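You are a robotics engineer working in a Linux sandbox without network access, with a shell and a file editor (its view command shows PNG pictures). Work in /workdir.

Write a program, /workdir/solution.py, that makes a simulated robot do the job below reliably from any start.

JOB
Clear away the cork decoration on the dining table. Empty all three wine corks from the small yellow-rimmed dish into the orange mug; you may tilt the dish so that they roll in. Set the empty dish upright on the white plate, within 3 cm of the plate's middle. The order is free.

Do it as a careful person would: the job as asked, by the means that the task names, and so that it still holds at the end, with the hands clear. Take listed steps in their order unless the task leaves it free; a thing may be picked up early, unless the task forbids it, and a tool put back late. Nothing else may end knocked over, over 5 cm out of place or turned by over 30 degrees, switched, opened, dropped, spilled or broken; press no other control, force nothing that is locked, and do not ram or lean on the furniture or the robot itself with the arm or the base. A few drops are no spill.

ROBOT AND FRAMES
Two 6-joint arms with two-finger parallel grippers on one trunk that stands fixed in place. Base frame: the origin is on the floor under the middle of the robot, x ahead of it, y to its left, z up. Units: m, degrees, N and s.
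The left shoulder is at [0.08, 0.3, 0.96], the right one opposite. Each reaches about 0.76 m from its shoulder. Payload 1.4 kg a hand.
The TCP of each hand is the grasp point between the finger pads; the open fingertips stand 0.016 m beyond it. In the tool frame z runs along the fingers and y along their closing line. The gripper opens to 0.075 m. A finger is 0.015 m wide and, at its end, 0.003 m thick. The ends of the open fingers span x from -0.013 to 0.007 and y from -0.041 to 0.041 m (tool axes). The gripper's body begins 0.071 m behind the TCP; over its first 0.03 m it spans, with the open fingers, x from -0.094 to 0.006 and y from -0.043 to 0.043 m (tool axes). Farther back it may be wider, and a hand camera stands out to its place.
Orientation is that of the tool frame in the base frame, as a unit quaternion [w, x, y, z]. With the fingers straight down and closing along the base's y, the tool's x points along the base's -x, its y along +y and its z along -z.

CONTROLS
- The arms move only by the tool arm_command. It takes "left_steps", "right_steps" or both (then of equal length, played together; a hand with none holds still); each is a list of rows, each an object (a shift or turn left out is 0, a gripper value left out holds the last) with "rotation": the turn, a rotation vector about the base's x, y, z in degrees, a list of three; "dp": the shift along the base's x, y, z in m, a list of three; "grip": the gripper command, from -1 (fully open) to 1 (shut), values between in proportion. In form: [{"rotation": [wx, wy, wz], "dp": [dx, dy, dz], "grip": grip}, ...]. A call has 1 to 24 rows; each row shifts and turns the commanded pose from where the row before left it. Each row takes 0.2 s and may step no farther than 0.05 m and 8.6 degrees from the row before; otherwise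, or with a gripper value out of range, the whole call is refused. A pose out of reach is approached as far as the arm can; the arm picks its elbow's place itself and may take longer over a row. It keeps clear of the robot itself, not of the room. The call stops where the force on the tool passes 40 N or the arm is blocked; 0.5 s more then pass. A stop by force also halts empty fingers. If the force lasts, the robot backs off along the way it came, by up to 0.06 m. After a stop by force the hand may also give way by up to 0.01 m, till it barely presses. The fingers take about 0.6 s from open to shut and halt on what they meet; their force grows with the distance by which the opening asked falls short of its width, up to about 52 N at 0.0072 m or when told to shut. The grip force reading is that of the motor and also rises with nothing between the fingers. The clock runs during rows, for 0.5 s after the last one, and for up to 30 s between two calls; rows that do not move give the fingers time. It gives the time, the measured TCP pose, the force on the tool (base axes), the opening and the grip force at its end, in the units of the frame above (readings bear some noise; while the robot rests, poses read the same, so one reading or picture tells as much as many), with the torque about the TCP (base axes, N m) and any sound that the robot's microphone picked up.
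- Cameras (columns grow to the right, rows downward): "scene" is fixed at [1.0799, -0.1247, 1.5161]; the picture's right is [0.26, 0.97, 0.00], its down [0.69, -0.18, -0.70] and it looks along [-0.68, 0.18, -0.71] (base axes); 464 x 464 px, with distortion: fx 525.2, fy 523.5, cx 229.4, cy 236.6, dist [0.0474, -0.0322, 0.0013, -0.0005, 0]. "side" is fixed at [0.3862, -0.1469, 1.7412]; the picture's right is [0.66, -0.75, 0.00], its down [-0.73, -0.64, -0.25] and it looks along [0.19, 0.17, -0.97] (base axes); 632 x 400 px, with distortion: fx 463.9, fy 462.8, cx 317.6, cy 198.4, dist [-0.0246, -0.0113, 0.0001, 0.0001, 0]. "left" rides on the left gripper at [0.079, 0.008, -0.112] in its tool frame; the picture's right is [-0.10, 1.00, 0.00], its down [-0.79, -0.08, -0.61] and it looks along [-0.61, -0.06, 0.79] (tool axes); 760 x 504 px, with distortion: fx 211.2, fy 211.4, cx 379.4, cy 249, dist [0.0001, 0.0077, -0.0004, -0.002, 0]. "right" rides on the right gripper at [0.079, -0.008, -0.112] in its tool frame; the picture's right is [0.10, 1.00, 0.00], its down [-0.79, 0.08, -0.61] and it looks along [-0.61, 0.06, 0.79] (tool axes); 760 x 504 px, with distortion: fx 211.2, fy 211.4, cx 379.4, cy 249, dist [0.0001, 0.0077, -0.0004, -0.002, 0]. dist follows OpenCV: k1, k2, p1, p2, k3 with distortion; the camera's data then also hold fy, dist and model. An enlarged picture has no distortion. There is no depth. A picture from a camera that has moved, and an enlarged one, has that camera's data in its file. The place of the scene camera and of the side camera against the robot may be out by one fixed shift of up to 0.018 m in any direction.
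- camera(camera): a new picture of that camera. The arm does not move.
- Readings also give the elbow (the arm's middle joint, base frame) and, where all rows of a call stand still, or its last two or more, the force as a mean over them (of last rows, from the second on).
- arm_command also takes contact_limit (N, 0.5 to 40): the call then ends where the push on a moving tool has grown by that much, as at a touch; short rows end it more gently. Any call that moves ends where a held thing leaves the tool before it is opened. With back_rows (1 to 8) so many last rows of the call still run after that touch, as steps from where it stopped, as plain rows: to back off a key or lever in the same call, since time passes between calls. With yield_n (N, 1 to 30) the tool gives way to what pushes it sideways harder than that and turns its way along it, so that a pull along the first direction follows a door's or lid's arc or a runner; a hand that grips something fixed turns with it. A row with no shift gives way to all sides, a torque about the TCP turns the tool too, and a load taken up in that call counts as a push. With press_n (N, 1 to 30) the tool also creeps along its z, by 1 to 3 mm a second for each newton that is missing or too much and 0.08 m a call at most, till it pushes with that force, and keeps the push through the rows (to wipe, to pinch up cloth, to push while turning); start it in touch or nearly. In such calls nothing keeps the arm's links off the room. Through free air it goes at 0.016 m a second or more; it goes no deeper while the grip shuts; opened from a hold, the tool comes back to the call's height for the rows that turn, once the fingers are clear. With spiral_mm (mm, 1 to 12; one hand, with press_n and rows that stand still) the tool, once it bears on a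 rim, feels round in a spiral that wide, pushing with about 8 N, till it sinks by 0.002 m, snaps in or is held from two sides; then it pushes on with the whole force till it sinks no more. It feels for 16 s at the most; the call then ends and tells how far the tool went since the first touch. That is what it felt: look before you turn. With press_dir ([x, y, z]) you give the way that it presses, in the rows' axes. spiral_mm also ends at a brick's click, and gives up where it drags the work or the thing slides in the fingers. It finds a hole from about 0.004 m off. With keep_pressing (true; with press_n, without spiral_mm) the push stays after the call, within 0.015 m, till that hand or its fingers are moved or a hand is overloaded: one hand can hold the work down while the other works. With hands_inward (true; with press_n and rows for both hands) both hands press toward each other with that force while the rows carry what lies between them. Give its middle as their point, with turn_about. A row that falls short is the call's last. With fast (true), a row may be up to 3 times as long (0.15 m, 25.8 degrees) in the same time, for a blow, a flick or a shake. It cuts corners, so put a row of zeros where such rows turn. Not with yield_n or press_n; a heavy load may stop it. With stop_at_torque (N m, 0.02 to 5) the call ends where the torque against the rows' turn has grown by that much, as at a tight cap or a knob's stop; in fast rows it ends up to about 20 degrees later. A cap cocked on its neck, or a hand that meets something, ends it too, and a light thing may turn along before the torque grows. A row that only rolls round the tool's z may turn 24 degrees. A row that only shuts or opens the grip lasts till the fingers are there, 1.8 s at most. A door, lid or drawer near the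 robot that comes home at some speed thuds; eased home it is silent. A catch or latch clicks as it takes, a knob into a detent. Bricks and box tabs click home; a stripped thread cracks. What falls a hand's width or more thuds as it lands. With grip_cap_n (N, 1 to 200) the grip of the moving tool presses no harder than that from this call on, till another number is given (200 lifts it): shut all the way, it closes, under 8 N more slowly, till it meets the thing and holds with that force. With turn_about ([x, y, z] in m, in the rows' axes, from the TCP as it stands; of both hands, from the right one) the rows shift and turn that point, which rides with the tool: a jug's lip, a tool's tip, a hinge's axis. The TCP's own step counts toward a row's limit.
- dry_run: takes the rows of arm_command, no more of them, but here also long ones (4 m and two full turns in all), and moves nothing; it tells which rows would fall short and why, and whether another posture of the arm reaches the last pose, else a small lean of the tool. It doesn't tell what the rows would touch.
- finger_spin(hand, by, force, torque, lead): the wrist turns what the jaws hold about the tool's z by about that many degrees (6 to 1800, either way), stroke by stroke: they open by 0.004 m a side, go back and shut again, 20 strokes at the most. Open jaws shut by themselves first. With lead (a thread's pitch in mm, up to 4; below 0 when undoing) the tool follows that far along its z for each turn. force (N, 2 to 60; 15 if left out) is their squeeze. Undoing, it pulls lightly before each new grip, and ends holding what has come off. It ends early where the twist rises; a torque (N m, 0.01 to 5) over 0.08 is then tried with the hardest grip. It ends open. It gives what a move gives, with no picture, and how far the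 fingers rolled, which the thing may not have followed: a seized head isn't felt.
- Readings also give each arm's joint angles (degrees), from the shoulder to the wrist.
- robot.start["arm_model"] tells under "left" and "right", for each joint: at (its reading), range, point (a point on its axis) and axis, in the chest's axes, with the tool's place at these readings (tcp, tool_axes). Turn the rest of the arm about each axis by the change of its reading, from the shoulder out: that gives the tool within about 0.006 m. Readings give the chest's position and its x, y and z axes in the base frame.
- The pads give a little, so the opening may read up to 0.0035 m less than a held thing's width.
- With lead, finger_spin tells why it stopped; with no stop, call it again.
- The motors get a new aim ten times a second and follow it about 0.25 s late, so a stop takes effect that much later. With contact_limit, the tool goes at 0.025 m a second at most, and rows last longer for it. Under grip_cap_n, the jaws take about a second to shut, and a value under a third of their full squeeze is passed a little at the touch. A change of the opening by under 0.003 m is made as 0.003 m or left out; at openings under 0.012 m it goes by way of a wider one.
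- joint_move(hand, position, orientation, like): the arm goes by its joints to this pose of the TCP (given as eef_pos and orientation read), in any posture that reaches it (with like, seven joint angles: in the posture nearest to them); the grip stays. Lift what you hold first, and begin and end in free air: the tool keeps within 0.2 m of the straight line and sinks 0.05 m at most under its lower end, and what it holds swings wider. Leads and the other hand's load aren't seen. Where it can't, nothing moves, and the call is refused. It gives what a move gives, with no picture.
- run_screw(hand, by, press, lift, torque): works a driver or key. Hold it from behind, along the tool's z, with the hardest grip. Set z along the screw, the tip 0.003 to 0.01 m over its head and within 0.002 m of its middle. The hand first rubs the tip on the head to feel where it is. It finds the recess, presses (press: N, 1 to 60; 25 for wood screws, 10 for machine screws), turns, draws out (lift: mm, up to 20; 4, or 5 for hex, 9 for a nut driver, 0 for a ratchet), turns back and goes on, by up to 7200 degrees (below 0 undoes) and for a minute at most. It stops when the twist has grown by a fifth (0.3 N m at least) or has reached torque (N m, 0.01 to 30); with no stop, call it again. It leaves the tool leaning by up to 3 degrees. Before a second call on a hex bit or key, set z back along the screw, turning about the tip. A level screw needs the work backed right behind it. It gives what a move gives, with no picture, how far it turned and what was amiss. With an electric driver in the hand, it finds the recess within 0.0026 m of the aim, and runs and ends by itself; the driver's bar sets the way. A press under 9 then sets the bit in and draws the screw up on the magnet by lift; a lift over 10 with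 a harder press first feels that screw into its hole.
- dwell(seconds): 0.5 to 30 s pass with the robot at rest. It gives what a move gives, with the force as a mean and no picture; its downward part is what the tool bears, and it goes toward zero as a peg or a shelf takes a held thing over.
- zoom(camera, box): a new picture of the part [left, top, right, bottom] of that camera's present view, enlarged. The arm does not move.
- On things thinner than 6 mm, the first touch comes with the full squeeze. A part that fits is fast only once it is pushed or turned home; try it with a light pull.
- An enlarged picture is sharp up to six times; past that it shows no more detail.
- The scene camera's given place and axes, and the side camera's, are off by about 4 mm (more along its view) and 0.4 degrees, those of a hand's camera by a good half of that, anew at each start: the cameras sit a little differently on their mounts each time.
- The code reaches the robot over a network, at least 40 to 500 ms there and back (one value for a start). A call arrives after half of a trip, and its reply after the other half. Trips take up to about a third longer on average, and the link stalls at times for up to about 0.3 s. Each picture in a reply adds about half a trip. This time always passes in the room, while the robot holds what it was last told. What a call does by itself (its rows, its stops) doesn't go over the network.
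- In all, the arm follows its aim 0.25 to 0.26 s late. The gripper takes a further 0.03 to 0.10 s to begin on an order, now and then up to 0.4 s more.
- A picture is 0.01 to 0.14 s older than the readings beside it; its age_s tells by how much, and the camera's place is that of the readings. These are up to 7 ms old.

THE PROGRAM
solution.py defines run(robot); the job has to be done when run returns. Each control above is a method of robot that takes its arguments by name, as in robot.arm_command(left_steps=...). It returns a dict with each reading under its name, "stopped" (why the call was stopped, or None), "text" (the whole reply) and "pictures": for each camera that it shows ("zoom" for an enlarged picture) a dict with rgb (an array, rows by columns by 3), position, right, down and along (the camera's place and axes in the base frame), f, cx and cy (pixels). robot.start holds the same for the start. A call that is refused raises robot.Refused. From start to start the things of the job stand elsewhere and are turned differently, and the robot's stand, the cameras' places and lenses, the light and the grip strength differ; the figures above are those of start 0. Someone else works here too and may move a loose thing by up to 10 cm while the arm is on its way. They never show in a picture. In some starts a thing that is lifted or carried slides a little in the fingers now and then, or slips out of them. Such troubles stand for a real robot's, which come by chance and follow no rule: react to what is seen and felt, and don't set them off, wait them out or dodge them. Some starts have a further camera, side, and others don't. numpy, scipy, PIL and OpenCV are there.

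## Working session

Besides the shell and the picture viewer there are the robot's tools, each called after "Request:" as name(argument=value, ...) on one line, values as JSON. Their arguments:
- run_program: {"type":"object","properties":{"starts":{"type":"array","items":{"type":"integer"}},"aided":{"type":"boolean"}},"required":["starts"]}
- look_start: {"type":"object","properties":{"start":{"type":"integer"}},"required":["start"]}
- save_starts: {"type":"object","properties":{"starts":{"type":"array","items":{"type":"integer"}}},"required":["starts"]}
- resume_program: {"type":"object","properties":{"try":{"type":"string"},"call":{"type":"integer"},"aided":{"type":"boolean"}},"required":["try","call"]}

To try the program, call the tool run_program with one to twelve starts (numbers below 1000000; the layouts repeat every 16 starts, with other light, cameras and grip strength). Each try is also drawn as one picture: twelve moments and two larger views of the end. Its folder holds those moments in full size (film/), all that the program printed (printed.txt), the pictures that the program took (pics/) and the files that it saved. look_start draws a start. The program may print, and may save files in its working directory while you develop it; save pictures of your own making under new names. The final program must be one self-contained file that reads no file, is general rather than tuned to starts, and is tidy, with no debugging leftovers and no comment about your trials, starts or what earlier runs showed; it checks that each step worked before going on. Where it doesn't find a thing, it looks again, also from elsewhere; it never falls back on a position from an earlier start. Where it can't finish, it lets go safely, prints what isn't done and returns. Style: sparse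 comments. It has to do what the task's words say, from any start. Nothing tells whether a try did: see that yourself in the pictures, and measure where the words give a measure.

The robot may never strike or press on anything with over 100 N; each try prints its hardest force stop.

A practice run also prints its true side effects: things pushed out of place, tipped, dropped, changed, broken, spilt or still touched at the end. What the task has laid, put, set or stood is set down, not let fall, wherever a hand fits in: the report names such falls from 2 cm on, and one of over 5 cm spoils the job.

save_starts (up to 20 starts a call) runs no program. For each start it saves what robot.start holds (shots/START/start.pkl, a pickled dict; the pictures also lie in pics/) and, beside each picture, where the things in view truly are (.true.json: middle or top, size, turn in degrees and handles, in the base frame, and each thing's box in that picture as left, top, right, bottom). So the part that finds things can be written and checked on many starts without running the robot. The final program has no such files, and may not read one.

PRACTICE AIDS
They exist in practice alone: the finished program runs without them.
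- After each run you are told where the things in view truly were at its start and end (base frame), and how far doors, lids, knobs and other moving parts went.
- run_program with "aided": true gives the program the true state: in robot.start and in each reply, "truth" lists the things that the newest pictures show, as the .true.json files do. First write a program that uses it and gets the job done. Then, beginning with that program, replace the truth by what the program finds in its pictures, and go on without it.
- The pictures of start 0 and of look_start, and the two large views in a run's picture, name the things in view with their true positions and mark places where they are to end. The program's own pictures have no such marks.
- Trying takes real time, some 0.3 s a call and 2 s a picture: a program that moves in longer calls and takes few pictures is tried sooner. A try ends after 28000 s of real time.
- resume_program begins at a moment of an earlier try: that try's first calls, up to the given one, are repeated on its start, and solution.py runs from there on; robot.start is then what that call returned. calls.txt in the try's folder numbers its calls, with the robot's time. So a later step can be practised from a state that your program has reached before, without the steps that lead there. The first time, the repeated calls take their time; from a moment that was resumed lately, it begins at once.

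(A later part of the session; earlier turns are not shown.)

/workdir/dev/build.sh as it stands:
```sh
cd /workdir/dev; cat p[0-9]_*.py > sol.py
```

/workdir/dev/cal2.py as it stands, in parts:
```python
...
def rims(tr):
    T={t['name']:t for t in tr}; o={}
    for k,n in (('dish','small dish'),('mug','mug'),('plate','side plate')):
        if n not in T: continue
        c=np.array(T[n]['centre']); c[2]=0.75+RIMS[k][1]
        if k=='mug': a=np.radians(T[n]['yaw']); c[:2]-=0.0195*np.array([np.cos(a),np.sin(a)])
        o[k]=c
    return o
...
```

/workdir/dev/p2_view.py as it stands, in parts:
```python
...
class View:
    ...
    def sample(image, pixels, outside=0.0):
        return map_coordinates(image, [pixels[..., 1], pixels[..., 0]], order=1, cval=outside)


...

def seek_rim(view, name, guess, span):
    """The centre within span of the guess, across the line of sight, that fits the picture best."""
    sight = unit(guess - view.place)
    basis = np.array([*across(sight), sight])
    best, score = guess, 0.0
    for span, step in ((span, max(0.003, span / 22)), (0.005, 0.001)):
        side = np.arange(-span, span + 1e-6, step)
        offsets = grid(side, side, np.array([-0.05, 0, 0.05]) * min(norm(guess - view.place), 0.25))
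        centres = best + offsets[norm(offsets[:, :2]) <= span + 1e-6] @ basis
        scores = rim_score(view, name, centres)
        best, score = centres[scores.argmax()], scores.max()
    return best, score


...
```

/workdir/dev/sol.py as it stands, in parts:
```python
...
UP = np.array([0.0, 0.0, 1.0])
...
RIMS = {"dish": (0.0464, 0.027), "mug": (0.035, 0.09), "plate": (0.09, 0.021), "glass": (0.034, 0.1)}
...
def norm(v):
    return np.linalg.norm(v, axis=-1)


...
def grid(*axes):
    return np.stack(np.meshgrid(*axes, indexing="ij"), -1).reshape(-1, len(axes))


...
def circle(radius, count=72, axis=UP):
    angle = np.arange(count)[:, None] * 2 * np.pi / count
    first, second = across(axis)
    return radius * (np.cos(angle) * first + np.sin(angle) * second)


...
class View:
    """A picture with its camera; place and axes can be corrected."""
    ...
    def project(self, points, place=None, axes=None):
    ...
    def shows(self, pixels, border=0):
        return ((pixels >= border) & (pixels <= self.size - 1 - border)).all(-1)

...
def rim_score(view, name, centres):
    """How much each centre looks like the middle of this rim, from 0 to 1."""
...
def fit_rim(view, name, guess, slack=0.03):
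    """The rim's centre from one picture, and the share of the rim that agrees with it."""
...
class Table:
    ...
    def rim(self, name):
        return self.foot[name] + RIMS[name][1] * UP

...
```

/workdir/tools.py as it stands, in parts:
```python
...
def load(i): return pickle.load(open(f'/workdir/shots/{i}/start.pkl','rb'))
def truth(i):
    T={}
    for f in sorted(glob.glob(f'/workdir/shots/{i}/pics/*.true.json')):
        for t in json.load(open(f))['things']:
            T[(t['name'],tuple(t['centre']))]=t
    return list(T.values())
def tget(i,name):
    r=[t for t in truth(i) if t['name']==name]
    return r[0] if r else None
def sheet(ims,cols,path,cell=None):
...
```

```bash
cd /workdir; cat dev/base.py dev/cal2.py dev/t_cork.py dev/t_plan.py tools.py solution.py; ls runs/003_start0 runs/003_start0/film; cat runs/003_start0/calls.txt | head -30
```

```text
import numpy as np, cv2, pickle
from scipy.spatial.transform import Rotation as Rot
def unit(v):
    v=np.asarray(v,float); return v/np.linalg.norm(v,axis=-1,keepdims=True)
def qR(q): return Rot.from_quat([q[1],q[2],q[3],q[0]]).as_matrix()
def rv(v): return Rot.from_rotvec(v,degrees=True).as_matrix()
def logR(R): return Rot.from_matrix(R).as_rotvec(degrees=True)
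DOWN=np.diag([-1.,1,-1])
def tool(az,pitch,roll):
    return rv([0,0,az])@rv([0,-pitch,0])@DOWN@rv([0,0,roll])
def pose(r,h): return np.array(r[h+'_eef_pos'],float),qR(r[h+'_orientation'])
def rows(dp,dr,step=0.03,ang=7):
    n=int(max(1,np.ceil(np.linalg.norm(dp)/step),np.ceil(np.linalg.norm(dr)/ang)))
    return [{'dp':list(map(float,np.asarray(dp)/n)),'rotation':list(map(float,np.asarray(dr)/n))} for _ in range(n)]
class Arm:
    def __init__(s,robot,h):
        s.robot,s.h=robot,h; s.r=robot.start; s.cp,s.cR=pose(s.r,h)
    def send(s,rw,**k):
        for i in range(0,len(rw),24):
            s.r=s.robot.arm_command(**{s.h+'_steps':rw[i:i+24]},**k)
            if s.r['stopped']: print('STOP',s.r['stopped']); break
        return s.r
    def go(s,p,R,grip=None,**k):
        rw=rows(np.asarray(p)-s.cp,logR(R@s.cR.T))
        if grip is not None: rw[0]['grip']=grip
        s.cp,s.cR=np.array(p,float),R
        return s.send(rw,**k)
    def err(s):
        p,R=pose(s.r,s.h); return np.round((p-s.cp)*1000,1),np.round(logR(R@s.cR.T),2)
def proj(c,P):
    d=np.asarray(P,float)-c['position']
    return np.stack([c['cx']+c['f']*(d@c['right'])/(d@c['along']),c['cy']+c['f']*(d@c['down'])/(d@c['along'])],-1)
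def slim(r): return {k:v for k,v in r.items() if k not in('text',)}
from sol import *
import sol, pickle, time
from base import pose
def rims(tr):
    T={t['name']:t for t in tr}; o={}
    for k,n in (('dish','small dish'),('mug','mug'),('plate','side plate')):
        if n not in T: continue
        c=np.array(T[n]['centre']); c[2]=0.75+RIMS[k][1]
        if k=='mug': a=np.radians(T[n]['yaw']); c[:2]-=0.0195*np.array([np.cos(a),np.sin(a)])
        o[k]=c
    return o
if __name__=='__main__':
  for st in (0,12):
    tr,_=pickle.load(open(f'../runs/003_start{st}/fixed.pkl','rb'))
    for h,tag,r,pic in pickle.load(open(f'../runs/003_start{st}/hand.pkl','rb')):
        v=View(pic); p,R=pose(r,h); t=time.time()
        S,d,sh=register([v],rims(tr),p,0.008,3.5)
        print(st,h,tag,'rot',np.round(turn_of(S),1),'tool',np.round(R.T@turn_of(S),1),'d',np.round(d*1000,1),{k:round(float(x),2) for k,x in sh.items()},'%.1f'%(time.time()-t))
from cal2 import *
import sys; sys.path.insert(0,'..')
from tools import sheet
def draw(v,corks,c,half=0.07,size=400):
    u=v.project(c); k=size/(2*half*v.scale(c))
    M=np.array([[k,0,size/2-k*u[0]],[0,k,size/2-k*u[1]]])
    im=cv2.warpAffine(np.uint8(v.rgb),M,(size,size),flags=cv2.INTER_CUBIC)
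    for q in corks:
        P=np.vstack([q.centre+circle(CORK_RADIUS,24,q.axis)+s*CORK_HALF*q.axis for s in (-1,1)])
        cv2.polylines(im,[cv2.convexHull(np.int32((v.project(P)@M[:,:2].T+M[:,2])*16))],True,(0,0,255),1,cv2.LINE_AA,4)
    return im
if __name__=='__main__':
  ims=[]
  for st in (0,12):
    tr,fx=pickle.load(open(f'../runs/003_start{st}/fixed.pkl','rb')); RR=rims(tr); V=[]
    for cam in ('scene','side'):
        vs=[View(p) for c,n,p in fx if c==cam]; print(register(vs,RR,vs[0].place,0.012,0.5)[2]); V.append(vs[0])
    H=pickle.load(open(f'../runs/003_start{st}/hand.pkl','rb'))
    for i in (6,22):
        h,tag,r,pic=H[i]; v=View(pic); register([v],RR,pose(r,h)[0],0.008,3.5); V.append(v)
    S=[dish_silhouette(v,RR['dish'],lambda e,p:np.zeros(p.shape[:-1],bool)) for v in V]
    for sel in ((0,1,2,3),(0,2,3),(0,2),(0,1),(2,3)):
        t=time.time(); corks,bad=corks_in_dish([S[i] for i in sel],RR['dish'],3)
        out=[]
        for q in tr:
            if q['name']=='wine cork':
                c=min(corks,key=lambda c:norm(c.centre-q['centre'])); a=c.axis*np.sign(c.axis[0])
                out.append((np.round((c.centre-q['centre'])*1000,1).tolist(),round(np.degrees(np.arctan2(a[1],a[0]))),round(np.degrees(np.arcsin(a[2])))))
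        print(st,sel,len(corks),'%.3f %.1fs'%(bad,time.time()-t),out)
        if len(sel)==4: ims+=[draw(v,corks,RR['dish']) for v in V]
  sheet(ims,4,'../pics/a.png')
from cal2 import *
import sys; sys.path.insert(0,'..')
from tools import *
class H:
    def __init__(s,st,side): s.side=side; s.linkage=Linkage(st['arm_model'][side],np.array(st['chest position'])); s.margin=s.linkage.margin
    def joints(s): return np.zeros(6)
def table_of(tr):
    t=Table(); T={q['name']:q for q in tr}
    for k,c in rims(tr).items(): t.foot[k]=c-RIMS[k][1]*UP
    t.foot['glass']=np.array(T['tumbler']['centre'])-0.05*UP
    a=np.radians(T['mug']['yaw']); t.handle=np.array([np.cos(a),np.sin(a),0]); return t
def show(p,t):
    if p is None: return 'None'
    j=p.hand.linkage.joints(p.place,p.axes)
    return '%s s%.1f open%.0f tilt%.0f ytilt%.0f bend%.0f roll%.0f z%.0f'%(p.hand.side[0],p.score,p.opening*1000,np.degrees(np.arccos(-p.axes[2,2])),np.degrees(np.arcsin(p.axes[2,1])),j[2],j[5],(p.place[2]-t.height)*1000)
if __name__=='__main__':
  st=load(0); h=H(st,'left'); p,R=pose(st,'left'); j=h.linkage.joints(p,R); print(j,h.linkage.limits.T,h.linkage.pose(j)[0]-p,h.linkage.wrist)
  L=pickle.load(open('../runs/003_start0/hand.pkl','rb'))
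  for i in (18,22):
    p,R=pose(L[i][2],'left'); j=h.linkage.joints(p,R); print(j.round(1),L[i][2]['left_joint angles'],abs(h.linkage.pose(j)[1]-R).max())
  for i in range(16):
    st=load(i); tr=truth(i); t=table_of(tr); hands=[H(st,s) for s in ('right','left')]
    cs=sorted([q for q in tr if q['name']=='wine cork'],key=lambda q:-q['centre'][2])
    corks=[Cork(np.array(q['centre']),ax) for q,ax in zip(cs,(np.array([.596,-.576,-.559]),np.array([.682,-.731,0]),np.array([.682,-.731,0])))]
    t0=time.time(); print(i)
    for n in range(3):
        P=[max([p for k in range(len(corks)) for p in [plan_cork(h,t,corks,k,[])] if p],key=lambda p:p.score,default=None) for h in hands]
        b=P[0]; c=b.aim[0]; held=Cork((c.centre-b.place)@b.axes,c.axis@b.axes)
        print('  ',[show(p,t) for p in P],'drop',show(plan_drop(b.hand,t,held,b.aim[1]),t))
        corks=[q for q in corks if q is not c]
    print('   dish',[show(plan_dish(h,t,[]),t) for h in hands],'%.1fs'%(time.time()-t0))
import pickle,json,glob,numpy as np
from PIL import Image
def load(i): return pickle.load(open(f'/workdir/shots/{i}/start.pkl','rb'))
def truth(i):
    T={}
    for f in sorted(glob.glob(f'/workdir/shots/{i}/pics/*.true.json')):
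        for t in json.load(open(f))['things']:
            T[(t['name'],tuple(t['centre']))]=t
    return list(T.values())
def tget(i,name):
    r=[t for t in truth(i) if t['name']==name]
    return r[0] if r else None
def sheet(ims,cols,path,cell=None):
    ims=[Image.fromarray(x) if isinstance(x,np.ndarray) else x for x in ims]
    if cell:
        ims=[x.resize((int(x.width*min(cell[0]/x.width,cell[1]/x.height)),int(x.height*min(cell[0]/x.width,cell[1]/x.height))),Image.LANCZOS) for x in ims]
    w=max(x.width for x in ims);h=max(x.height for x in ims)
    rows=(len(ims)+cols-1)//cols
    S=Image.new('RGB',(w*cols,h*rows))
    for k,x in enumerate(ims): S.paste(x,((k%cols)*w,(k//cols)*h))
    S.save(path)
import sys; sys.path.insert(0,'/workdir/dev')
from base import *
def run(robot):
    s=robot.start; log=[]
    a=Arm(robot,'right'); h='right'
    c=s['pictures']['scene']
    a.go([0.42,-0.2,0.98],tool(15,10,0))
    P=np.array([0.58,-0.02,0.92])
    def shot(tag,hw=95):
        r=a.r; p,R=pose(r,h)
        u,v=proj(c,p+R@[-0.02,0,-0.07])
        z=robot.zoom(camera='scene',box=[max(0,int(u-hw)),max(0,int(v-hw)),int(u+hw),int(v+hw)])['pictures']['zoom']
        u,v=proj(s['pictures']['side'],p+R@[-0.02,0,-0.07])
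        z2=robot.zoom(camera='side',box=[max(0,int(u-hw)),max(0,int(v-hw)),int(u+hw),int(v+hw)])['pictures']['zoom']
        w=robot.camera(camera=h)['pictures'][h]
        log.append((tag,slim(r),z,z2,w))
    for tag,R,p in (('a',tool(30,90,0),[0.60,0.0,0.96]),('b',tool(30,90,90),[0.60,0.0,0.96]),('c',tool(30,40,0),[0.52,-0.03,0.92]),('d',tool(30,40,90),[0.52,-0.03,0.92])):
        a.go(p,R,grip=-1); a.send([{}]*2); shot(tag)
    a.go([0.42,-0.1,0.95],tool(30,0,0))
    for g in (-1,-0.5,0,0.5,1):
        r=a.send([{'grip':g},{},{}])
        w=robot.camera(camera=h)['pictures'][h]
        z=robot.zoom(camera=h,box=[190,190,570,440])['pictures']['zoom']
        log.append((g,slim(r),z,None,w))
        print(g,r['right_grip_width'],r['right_grasp_force'])
    pickle.dump(log,open('grip.pkl','wb'))
runs/003_start0:
calls.txt
film
film.png
fixed.pkl
hand.pkl
pics
printed.txt
solution.py

runs/003_start0/film:
00_0s.png
01_12s.png
02_19s.png
03_33s.png
04_44s.png
05_56s.png
06_62s.png
07_72s.png
08_86s.png
09_96s.png
10_102s.png
11_108s.png
1 0.2 s zoom
2 0.5 s zoom
3 0.9 s zoom
4 1.2 s zoom
5 1.6 s zoom
6 1.9 s zoom
7 4.0 s arm_command
8 6.8 s arm_command
9 7.0 s camera
10 8.5 s arm_command
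11 8.7 s camera
12 10.2 s arm_command
13 10.4 s camera
14 11.9 s arm_command
15 12.1 s camera
16 13.6 s arm_command
17 13.8 s camera
18 16.5 s arm_command
19 16.7 s camera
20 19.0 s arm_command
21 19.2 s camera
22 20.6 s arm_command
23 20.9 s camera
24 22.3 s arm_command
25 22.6 s camera
26 26.1 s arm_command
27 26.4 s camera
28 29.6 s arm_command
29 29.9 s camera
30 33.2 s arm_command
```

View /workdir/start0/pics/000_scene.png

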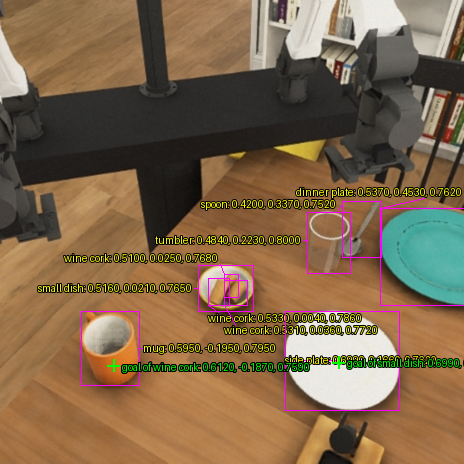

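View /workdir/start0/pics/000_side.png

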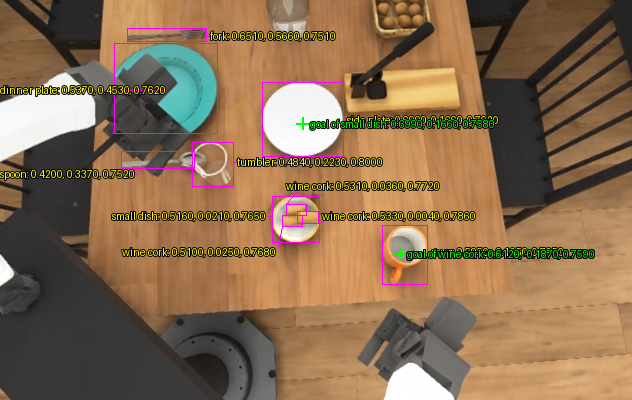

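```bash
cd /workdir; python - <<'E'
from tools import *
import numpy as np
for i in range(16):
    T=truth(i); p=np.array(tget(i,'side plate')['centre']); d=np.array(tget(i,'small dish')['centre'])
    out=[]
    for t in T:
        c=np.array(t['centre'])
        if t['name'] in('wine cork','side plate','small dish','mug'): continue
        if np.linalg.norm((c-p)[:2])<0.33 and c[2]+t['size'][2]/2>0.79: out.append('%s %s top%.2f y%d'%(t['name'][:8],np.round(c-p,2)[:2],c[2]+t['size'][2]/2,t['yaw']))
    print(i,p[:2],np.round(d-p,2)[:2],' | '.join(out))
print({t['name']:t['size'] for t in truth(0)})
E
```

```text
0 [0.699 0.166] [-0.18 -0.15] tumbler [-0.21  0.06] top0.85 y45
1 [0.588 0.197] [-0.11 -0.14] tumbler [-0.14  0.06] top0.85 y45
2 [0.653 0.235] [-0.17 -0.18] tumbler [-0.2   0.02] top0.85 y45
3 [0.636 0.221] [-0.16 -0.16] tumbler [-0.19  0.04] top0.85 y45
4 [0.642 0.229] [-0.16 -0.17] tumbler [-0.19  0.03] top0.85 y45
5 [0.656 0.305] [-0.18 -0.18] tumbler [-0.21  0.02] top0.85 y45
6 [0.709 0.152] [-0.16 -0.17] tumbler [-0.19  0.04] top0.85 y45
7 [0.652 0.253] [-0.14 -0.16] tumbler [-0.17  0.04] top0.85 y45
8 [0.594 0.221] [-0.15 -0.13] tumbler [-0.18  0.07] top0.85 y45
9 [0.636 0.133] [-0.12 -0.11] tumbler [-0.15  0.09] top0.85 y45
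10 [0.675 0.202] [-0.16 -0.18] tumbler [-0.19  0.02] top0.85 y45
11 [0.59 0.17] [-0.11 -0.11] tumbler [-0.14  0.09] top0.85 y45
12 [0.583 0.177] [-0.1  -0.12] tumbler [-0.13  0.08] top0.85 y45
13 [0.619 0.163] [-0.14 -0.11] tumbler [-0.17  0.1 ] top0.85 y45
14 [0.655 0.248] [-0.17 -0.19] tumbler [-0.21  0.01] top0.85 y45
15 [0.566 0.225] [-0.12 -0.13] tumbler [-0.15  0.07] top0.85 y45
{'wine cork': [0.023, 0.023, 0.042], 'mug': [0.115, 0.076, 0.09], 'small dish': [0.1, 0.098, 0.03], 'side plate': [0.18, 0.18, 0.024], 'spoon': [0.034, 0.188, 0.005], 'tumbler': [0.07, 0.068, 0.1], 'dinner plate': [0.25, 0.25, 0.024], 'fork': [0.024, 0.19, 0.003]}
```

```bash
cd /workdir; cat > dev/t_top.py <<'E'
from cal2 import *
import sys; sys.path.insert(0,'..')
from tools import *
ims=[]
for i in range(16):
    st=load(i); v=View(st['pictures']['side'])
    xs=np.arange(0.95,0.3,-0.002); ys=np.arange(0.55,-0.3,-0.0025)
    P=grid(xs,ys,[0.76]).reshape(len(xs),len(ys),3); u=v.project(P).astype(np.float32)
    ims.append(cv2.remap(np.uint8(st['pictures']['side']['rgb']),u[...,0],u[...,1],cv2.INTER_LINEAR))
sheet(ims,4,'../pics/a.png')
E
cd dev; sh build.sh; python t_top.py
```

```text
(no output)
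```

View /workdir/pics/a.png

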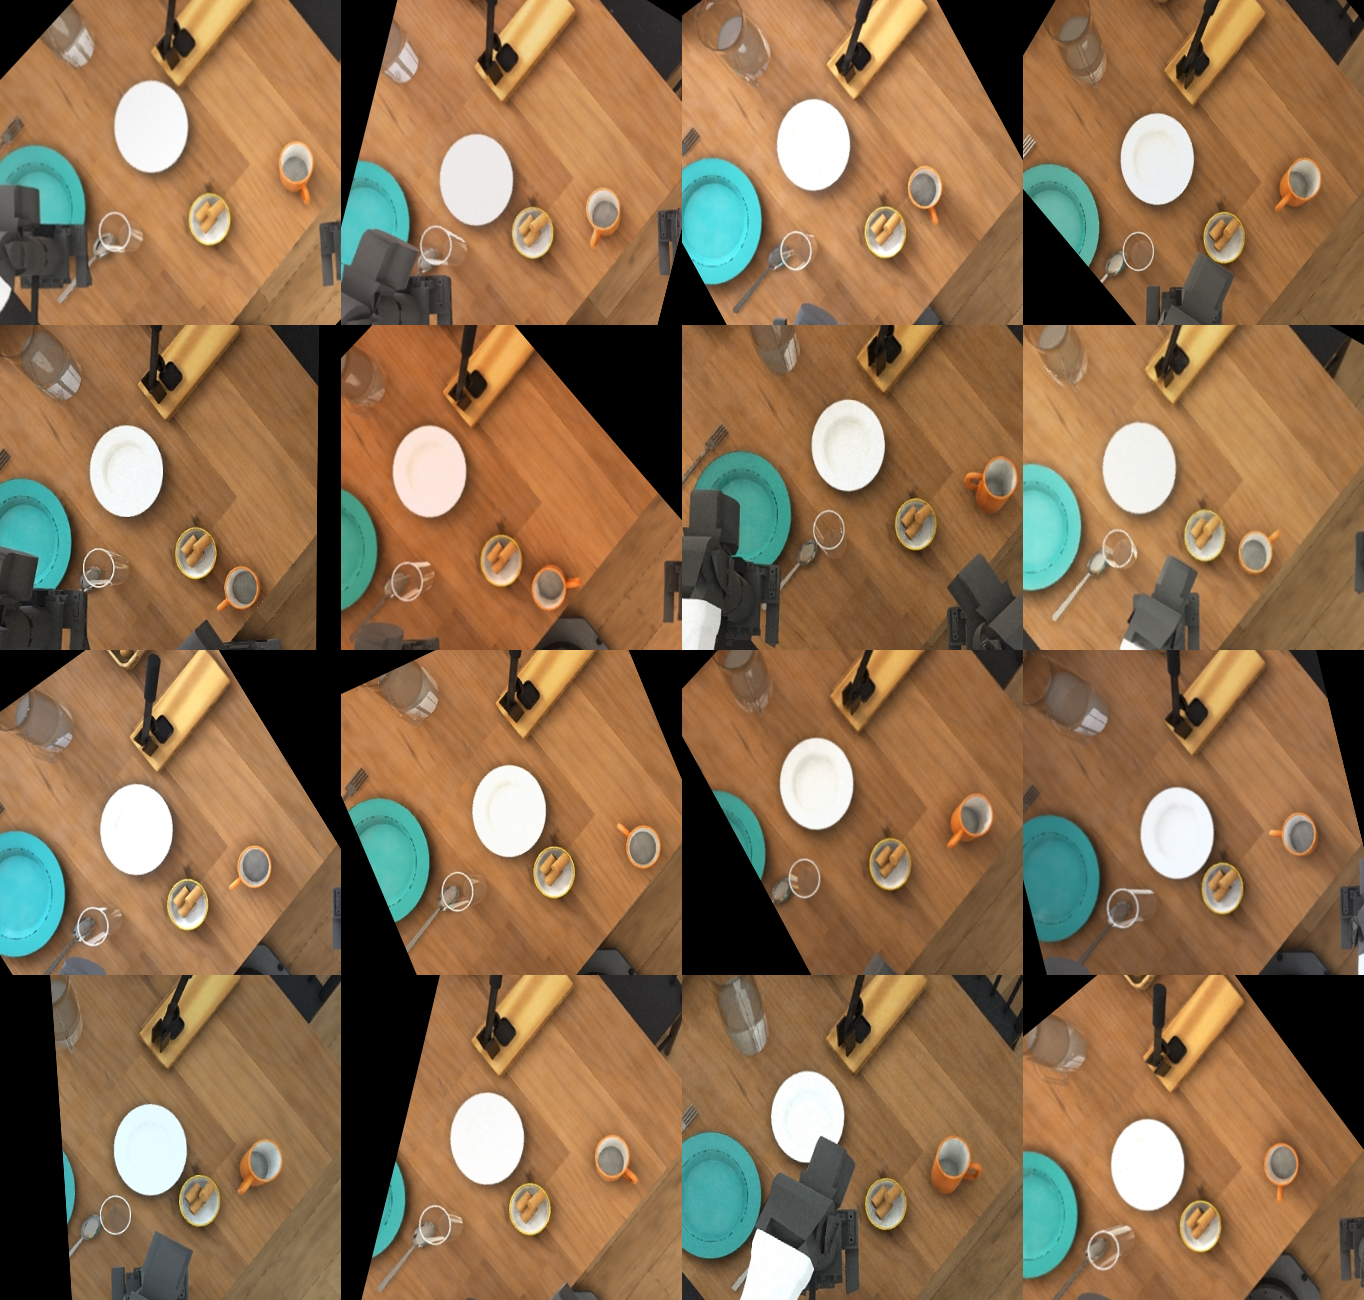

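```bash
cd /workdir/dev; cat > t_wb.py <<'E'
from cal2 import *
import sys; sys.path.insert(0,'..')
from tools import *
rows=[]
for i in list(range(16))+list(range(100,120)):
    st=load(i); R=rims(truth(i))
    for c,p in st['pictures'].items():
        v=View(p); m=v.rgb.min(2); top=v.rgb[m>=np.percentile(m,99)].mean(0)
        u=v.project(R['plate']+circle(0.02)); ok=v.shows(u)
        pl=np.median(v.rgb[u[ok,1].astype(int),u[ok,0].astype(int)],0) if ok.any() else np.zeros(3)
        u=v.project(R['dish']-0.027*UP+circle(0.07)); ok=v.shows(u)
        wd=np.median(v.rgb[u[ok,1].astype(int),u[ok,0].astype(int)],0) if ok.any() else np.zeros(3)
        t=lambda a:(a[0]-a[2])/(a[0]+a[2]+20)
        rows.append((t(wd),i,c,top.round(),pl.round(),wd.round(),round(t(top),2),round(t(pl),2)))
rows=[r for r in rows if r[5][0]>60]
rows.sort(key=lambda r:r[0])
for r in rows[:7]+rows[len(rows)//2:len(rows)//2+2]+rows[-7:]: print('%.2f'%r[0],*r[1:])
print(np.percentile([r[6] for r in rows],[0,5,50,95,100]))
E
python t_wb.py
```

```text
0.20 112 left [225. 226. 224.] [241. 242. 245.] [126.  98.  81.] 0.0 -0.01
0.27 111 right [181. 204. 216.] [177. 196. 204.] [113.  91.  61.] -0.08 -0.07
0.27 8 left [249. 248. 247.] [255. 255. 255.] [171. 128.  94.] 0.0 -0.0
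0.28 114 left [248. 247. 243.] [255. 255. 255.] [156. 120.  84.] 0.01 0.0
0.28 2 left [250. 246. 243.] [255. 255. 255.] [167. 123.  90.] 0.01 0.0
0.29 12 side [237. 255. 255.] [232. 254. 255.] [132. 101.  69.] -0.04 -0.04
0.30 112 side [255. 255. 255.] [255. 255. 255.] [162. 123.  83.] 0.0 0.0
0.37 101 left [250. 249. 245.] [255. 255. 255.] [160. 106.  68.] 0.01 0.0
0.37 105 left [236. 232. 226.] [249. 246. 243.] [164. 116.  70.] 0.02 0.01
0.43 3 scene [255. 255. 254.] [254. 254. 253.] [173. 114.  63.] 0.0 0.0
0.44 5 right [231. 233. 234.] [231. 233. 234.] [196. 117.  70.] -0.01 -0.01
0.46 116 right [253. 250. 247.] [255. 253. 252.] [207. 120.  69.] 0.01 0.0
0.47 7 right [254. 254. 254.] [251. 249. 248.] [215. 116.  72.] 0.0 0.0
0.49 5 side [255. 238. 229.] [253. 229. 219.] [163.  95.  49.] 0.05 0.07
0.51 119 right [255. 255. 255.] [254. 254. 254.] [252. 134.  75.] 0.0 -0.0
0.54 103 right [255. 255. 255.] [203. 200. 193.] [245. 123.  67.] 0.0 0.02
[-0.08   -0.02    0.      0.0285  0.06  ]
```

```bash
cd /workdir/dev; python - <<'E'
s=open('p2_view.py').read()
a=s.index('def seek_rim')
s=s[:a]+'''def rim_map(view, name, middle, half):
    """Level centres around a point and how much each looks like the middle of this rim."""
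    radius, pitch = RIMS[name][0], 0.002
    pad = int(radius / pitch) + 5
    side = np.arange(-int(half / pitch) - pad, int(half / pitch) + pad + 1) * pitch
    points = middle + grid(side, side, [0.0]).reshape(len(side), len(side), 3)
    pixels = view.project(points)

    def ring(image, offset):
        flat = view.sample(image, pixels)
        for i, j, _ in np.round(circle(radius + offset, 40) / pitch).astype(int) + pad:
            yield flat[i:i + len(side) - 2 * pad, j:j + len(side) - 2 * pad]

    if name == "glass":
        sides = zip(ring(view.tint, -0.006), ring(view.tint, 0), ring(view.tint, 0.006), ring(view.blue, 0))
        marks = (np.clip((np.minimum(a, c) - b) / 0.08, 0, 1) * (light > 90) for a, b, c, light in sides)
    else:
        marks = map(np.multiply, ring(view.white, -0.005), ring(np.clip(view.tint / 0.3, 0, 1), 0.003))
    return points[pad:-pad, pad:-pad].reshape(-1, 3), sum(marks).ravel() / 40


def rim_yellow(view, name, centre):
    """Near 0.75 for a yellow band outside the white face, under 0.45 for an orange one."""
    return np.median(view.sample(view.yellow, view.project(centre + circle(RIMS[name][0] + 0.002))))


'''+s[a:]
open('p2_view.py','w').write(s)
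E
sh build.sh; cat > t_map.py <<'E'
from cal2 import *
import sys; sys.path.insert(0,'..')
from tools import *
for i in list(range(16))+list(range(100,120)):
    st=load(i); R=rims(truth(i)); R['glass']=np.array(tget(i,'tumbler')['centre'])+0.05*UP
    out=[]
    for c in ('scene','side'):
        v=View(st['pictures'][c])
        for n in RIMS:
            C,S=rim_map(v,n,np.array([0.6,0.05,0.75+RIMS[n][1]]),0.42)
            near=norm(C-R[n])<0.035; k=np.where(near,S,0).argmax(); far=norm(C-C[k])>0.03; j=np.where(far,S,0).argmax()
            out.append('%s %2d/%2d'%(n[0],S[k]*100,S[j]*100)+(' y%2d/%2d'%(100*rim_yellow(v,n,C[k]),100*rim_yellow(v,n,C[j])) if n in('dish','mug') else ''))
    print('%3d'%i,' '.join(out))
E
time python t_map.py
```

```text
  0 d 72/53 y71/47 m 94/48 y48/59 p 73/20 g 98/23 d 84/53 y72/46 m 98/69 y49/45 p 57/25 g 80/40
  1 d 68/66 y63/41 m 97/49 y44/51 p 72/21 g 100/30 d 84/45 y67/41 m 98/69 y50/40 p 75/22 g 83/36
  2 d 61/66 y54/41 m 84/59 y48/40 p 47/29 g 96/28 d 84/47 y71/45 m 99/53 y50/43 p 64/33 g 87/35
  3 d 61/44 y67/45 m 92/51 y48/60 p 83/24 g 99/37 d 88/37 y70/46 m 99/49 y46/62 p 82/22 g 93/39
  4 d 68/64 y66/45 m 97/48 y46/55 p 61/21 g 100/24 d 88/52 y70/46 m 99/69 y47/46 p 65/22 g 74/27
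  5 d 65/42 y65/45 m 78/49 y49/57 p 72/18 g 99/22 d 61/44 y58/43 m 57/49 y41/48 p 91/28 g 81/26
  6 d 70/71 y65/42 m 92/50 y53/55 p 79/32 g 100/30 d 88/38 y69/47 m 97/49 y45/66 p 80/21 g 95/43
  7 d 84/52 y74/50 m 98/46 y54/61 p 56/22 g 66/41 d 82/42 y71/48 m 97/45 y52/65 p 64/24 g 78/41
  8 d 62/84 y65/43 m 84/50 y50/43 p 47/26 g 98/29 d 87/59 y74/44 m 99/64 y50/44 p 61/27 g 59/41
  9 d 69/58 y72/45 m 98/47 y49/57 p 76/21 g 99/25 d 88/46 y70/44 m 99/50 y47/57 p 79/17 g 89/35
 10 d 68/41 y66/45 m 89/47 y46/58 p 79/18 g 100/21 d 89/40 y67/45 m 98/47 y43/53 p 73/14 g 91/35
 11 d 64/86 y67/43 m 88/47 y48/43 p 55/22 g 100/27 d 88/59 y69/43 m 99/66 y45/41 p 62/23 g 84/43
 12 d 70/80 y68/45 m 98/48 y45/58 p 65/25 g 100/25 d 85/46 y82/50 m 99/53 y51/52 p 53/28 g 92/48
 13 d 78/55 y75/46 m 99/46 y50/59 p 72/23 g 97/31 d 87/47 y70/45 m 99/52 y47/46 p 64/24 g 72/42
 14 d 70/71 y70/46 m 96/45 y50/58 p 59/24 g 98/31 d 89/65 y73/51 m 99/64 y46/52 p 58/24 g  0/45
 15 d 50/88 y70/48 m 92/48 y47/49 p 65/19 g 100/19 d 87/53 y69/44 m 96/54 y44/44 p 72/27 g 88/32
100 d 73/47 y67/45 m 96/50 y50/58 p 86/20 g 95/31 d 72/40 y62/31 m 95/50 y49/59 p 77/27 g 93/36
101 d 74/71 y69/47 m 92/47 y49/58 p 49/19 g 84/37 d 81/40 y70/54 m 95/63 y53/48 p 59/26 g 22/38
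102 d 69/76 y76/49 m 94/51 y55/49 p 52/25 g 98/31 d 87/62 y70/47 m 95/61 y48/47 p 55/24 g 96/54
103 d 80/51 y70/47 m 98/49 y52/64 p 77/20 g 94/37 d 85/44 y68/43 m 99/50 y50/45 p 82/34 g 92/37
104 d 64/91 y67/43 m 98/47 y41/42 p 51/25 g 96/28 d 84/41 y61/42 m 95/63 y40/41 p 77/19 g  0/40
105 d 75/64 y69/45 m 93/48 y48/45 p 82/21 g 100/25 d 85/43 y73/47 m 98/49 y51/47 p 70/19 g 84/45
106 d 65/81 y60/42 m 97/47 y43/41 p 68/19 g 100/29 d 87/59 y68/42 m 99/69 y44/42 p 64/21 g 72/40
107 d 73/49 y70/45 m 93/49 y50/55 p 93/22 g 100/23 d 88/46 y71/46 m 99/50 y47/47 p 78/22 g 80/38
108 d 50/43 y59/46 m 71/45 y42/47 p 84/21 g 100/21 d 87/32 y70/45 m 98/49 y45/69 p 63/23 g  3/32
109 d 80/58 y75/49 m 99/49 y49/49 p 69/22 g 80/26 d 87/47 y66/45 m 97/60 y42/44 p 68/17 g 75/30
110 d 61/80 y64/45 m 97/47 y44/45 p 68/24 g 99/36 d 86/52 y68/45 m 99/51 y44/45 p 63/21 g 84/23
111 d 80/55 y72/45 m 99/47 y48/59 p 73/19 g 86/33 d 89/42 y69/43 m 99/49 y45/54 p 88/33 g 75/38
112 d 74/55 y69/44 m 96/48 y52/45 p 84/21 g 100/20 d 81/52 y78/50 m 90/48 y56/49 p 48/19 g 81/45
113 d 68/62 y61/42 m 99/49 y45/53 p 67/20 g 100/22 d 88/42 y63/42 m 99/58 y41/42 p 82/28 g 71/34
114 d 65/74 y71/46 m 90/49 y52/47 p 51/24 g 100/26 d 85/64 y70/39 m 97/68 y56/38 p 56/23 g 84/33
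115 d 76/52 y65/45 m 95/50 y53/62 p 69/24 g 97/31 d 71/47 y63/45 m 91/51 y52/45 p 83/33 g 93/31
116 d 84/50 y68/48 m 97/50 y51/61 p 75/18 g 89/39 d 78/49 y67/47 m 95/49 y53/48 p 78/30 g 85/38
117 d 66/54 y61/44 m 97/45 y46/59 p 74/18 g 100/26 d 87/34 y66/46 m 97/48 y43/59 p 62/23 g  0/39
118 d 62/80 y68/46 m 93/46 y49/60 p 56/23 g 95/34 d 88/36 y65/43 m 99/50 y43/53 p 84/18 g 91/39
119 d 81/49 y83/56 m 95/45 y60/56 p 64/24 g 64/45 d 88/43 y71/26 m 99/49 y47/35 p 80/24 g 95/45
real	0m16.182s
user	0m14.025s
sys	0m1.528s
```

```bash
cd /workdir/dev; cat > t_map.py <<'E'
from cal2 import *
import sys; sys.path.insert(0,'..')
from tools import *
from collections import defaultdict
G=defaultdict(list)
for i in list(range(16))+list(range(100,120)):
    st=load(i); R=rims(truth(i))
    for c in ('scene','side'):
        v=View(st['pictures'][c])
        for n in ('dish','mug','plate'):
            C,S=rim_map(v,n,np.array([0.6,0.05,0.75+RIMS[n][1]]),0.42)
            for k in range(4):
                c0,s=C[S.argmax()],S.max()
                if s<0.3: break
                S=np.where(norm(C-c0)>0.03,S,0)
                c1,sh=fit_rim(v,n,c0,np.array([0.02,0.02,0.008]))
                G[n,c,bool(norm(c0-R[n])<0.035)].append((sh,rim_yellow(v,n,c1),abs(c1[2]-c0[2])*1000,k,rim_score(v,n,c1[None])[0]))
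for k in sorted(G):
    a=np.array(G[k]); print(k,len(a),*[np.percentile(a[:,j],[0,10,50,90,100]).round(2) for j in range(5)])
E
time python t_map.py
```

```text
('dish', 'scene', False) 99 [0.14 0.21 0.94 1.   1.  ] [0.   0.42 0.47 0.52 0.62] [2.4000e-01 2.3600e+00 9.5190e+01 1.6298e+02 2.8372e+02] [0. 0. 2. 3. 3.] [0.23 0.28 0.83 0.94 0.98]
('dish', 'scene', True) 36 [0.54 0.65 0.74 0.86 0.9 ] [0.6  0.67 0.72 0.77 0.89] [ 0.46  1.56  3.73  9.28 12.26] [0. 0. 0. 1. 1.] [0.53 0.65 0.73 0.83 0.87]
('dish', 'side', False) 106 [0.   0.17 0.43 0.99 1.  ] [0.09 0.37 0.45 0.5  0.58] [  0.     0.73  77.03 233.22 337.28] [1. 1. 2. 3. 3.] [0.22 0.29 0.56 0.92 1.  ]
('dish', 'side', True) 36 [0.68 0.84 0.89 0.9  0.92] [0.59 0.64 0.71 0.75 0.83] [ 0.87  4.04  7.66 12.89 17.29] [0. 0. 0. 0. 0.] [0.6  0.84 0.88 0.89 0.9 ]
('mug', 'scene', False) 107 [0.14 0.26 0.71 1.   1.  ] [0.19 0.42 0.47 0.72 0.87] [  0.3    1.97  52.38 132.56 293.75] [1. 1. 2. 3. 3.] [0.22 0.33 0.68 0.86 0.93]
('mug', 'scene', True) 36 [0.74 0.84 0.99 1.   1.  ] [0.42 0.45 0.49 0.55 0.61] [ 0.12  1.1   5.61 15.03 22.95] [0. 0. 0. 0. 0.] [0.69 0.82 0.92 0.97 0.98]
('mug', 'side', False) 108 [0.   0.24 0.58 0.9  1.  ] [0.31 0.42 0.47 0.71 0.82] [  0.     0.7   56.8  184.67 279.97] [1. 1. 2. 3. 3.] [0.21 0.38 0.66 0.89 0.9 ]
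('mug', 'side', True) 36 [0.81 0.97 1.   1.   1.  ] [0.41 0.43 0.47 0.52 0.58] [ 0.38  1.93  7.51 14.71 20.25] [0. 0. 0. 0. 0.] [0.53 0.91 0.97 0.99 1.  ]
('plate', 'scene', False) 1 [0.15 0.15 0.15 0.15 0.15] [0.45 0.45 0.45 0.45 0.45] [1.76 1.76 1.76 1.76 1.76] [1. 1. 1. 1. 1.] [0.38 0.38 0.38 0.38 0.38]
('plate', 'scene', True) 36 [0.72 0.88 1.   1.   1.  ] [0.39 0.42 0.47 0.5  0.6 ] [ 0.1   1.05  5.54 12.81 16.38] [0. 0. 0. 0. 0.] [0.58 0.64 0.78 0.91 0.98]
('plate', 'side', False) 7 [0.12 0.17 0.22 0.26 0.26] [0.16 0.3  0.45 0.46 0.47] [ 1.42 19.79 53.12 63.15 63.69] [1.  1.  1.  2.4 3. ] [0.31 0.31 0.35 0.36 0.37]
('plate', 'side', True) 36 [0.79 0.96 1.   1.   1.  ] [0.4  0.42 0.46 0.51 0.57] [ 0.02  1.36  3.53  8.04 10.37] [0. 0. 0. 0. 0.] [0.6  0.68 0.83 0.92 0.99]
real	0m22.485s
user	0m20.403s
sys	0m1.106s
```

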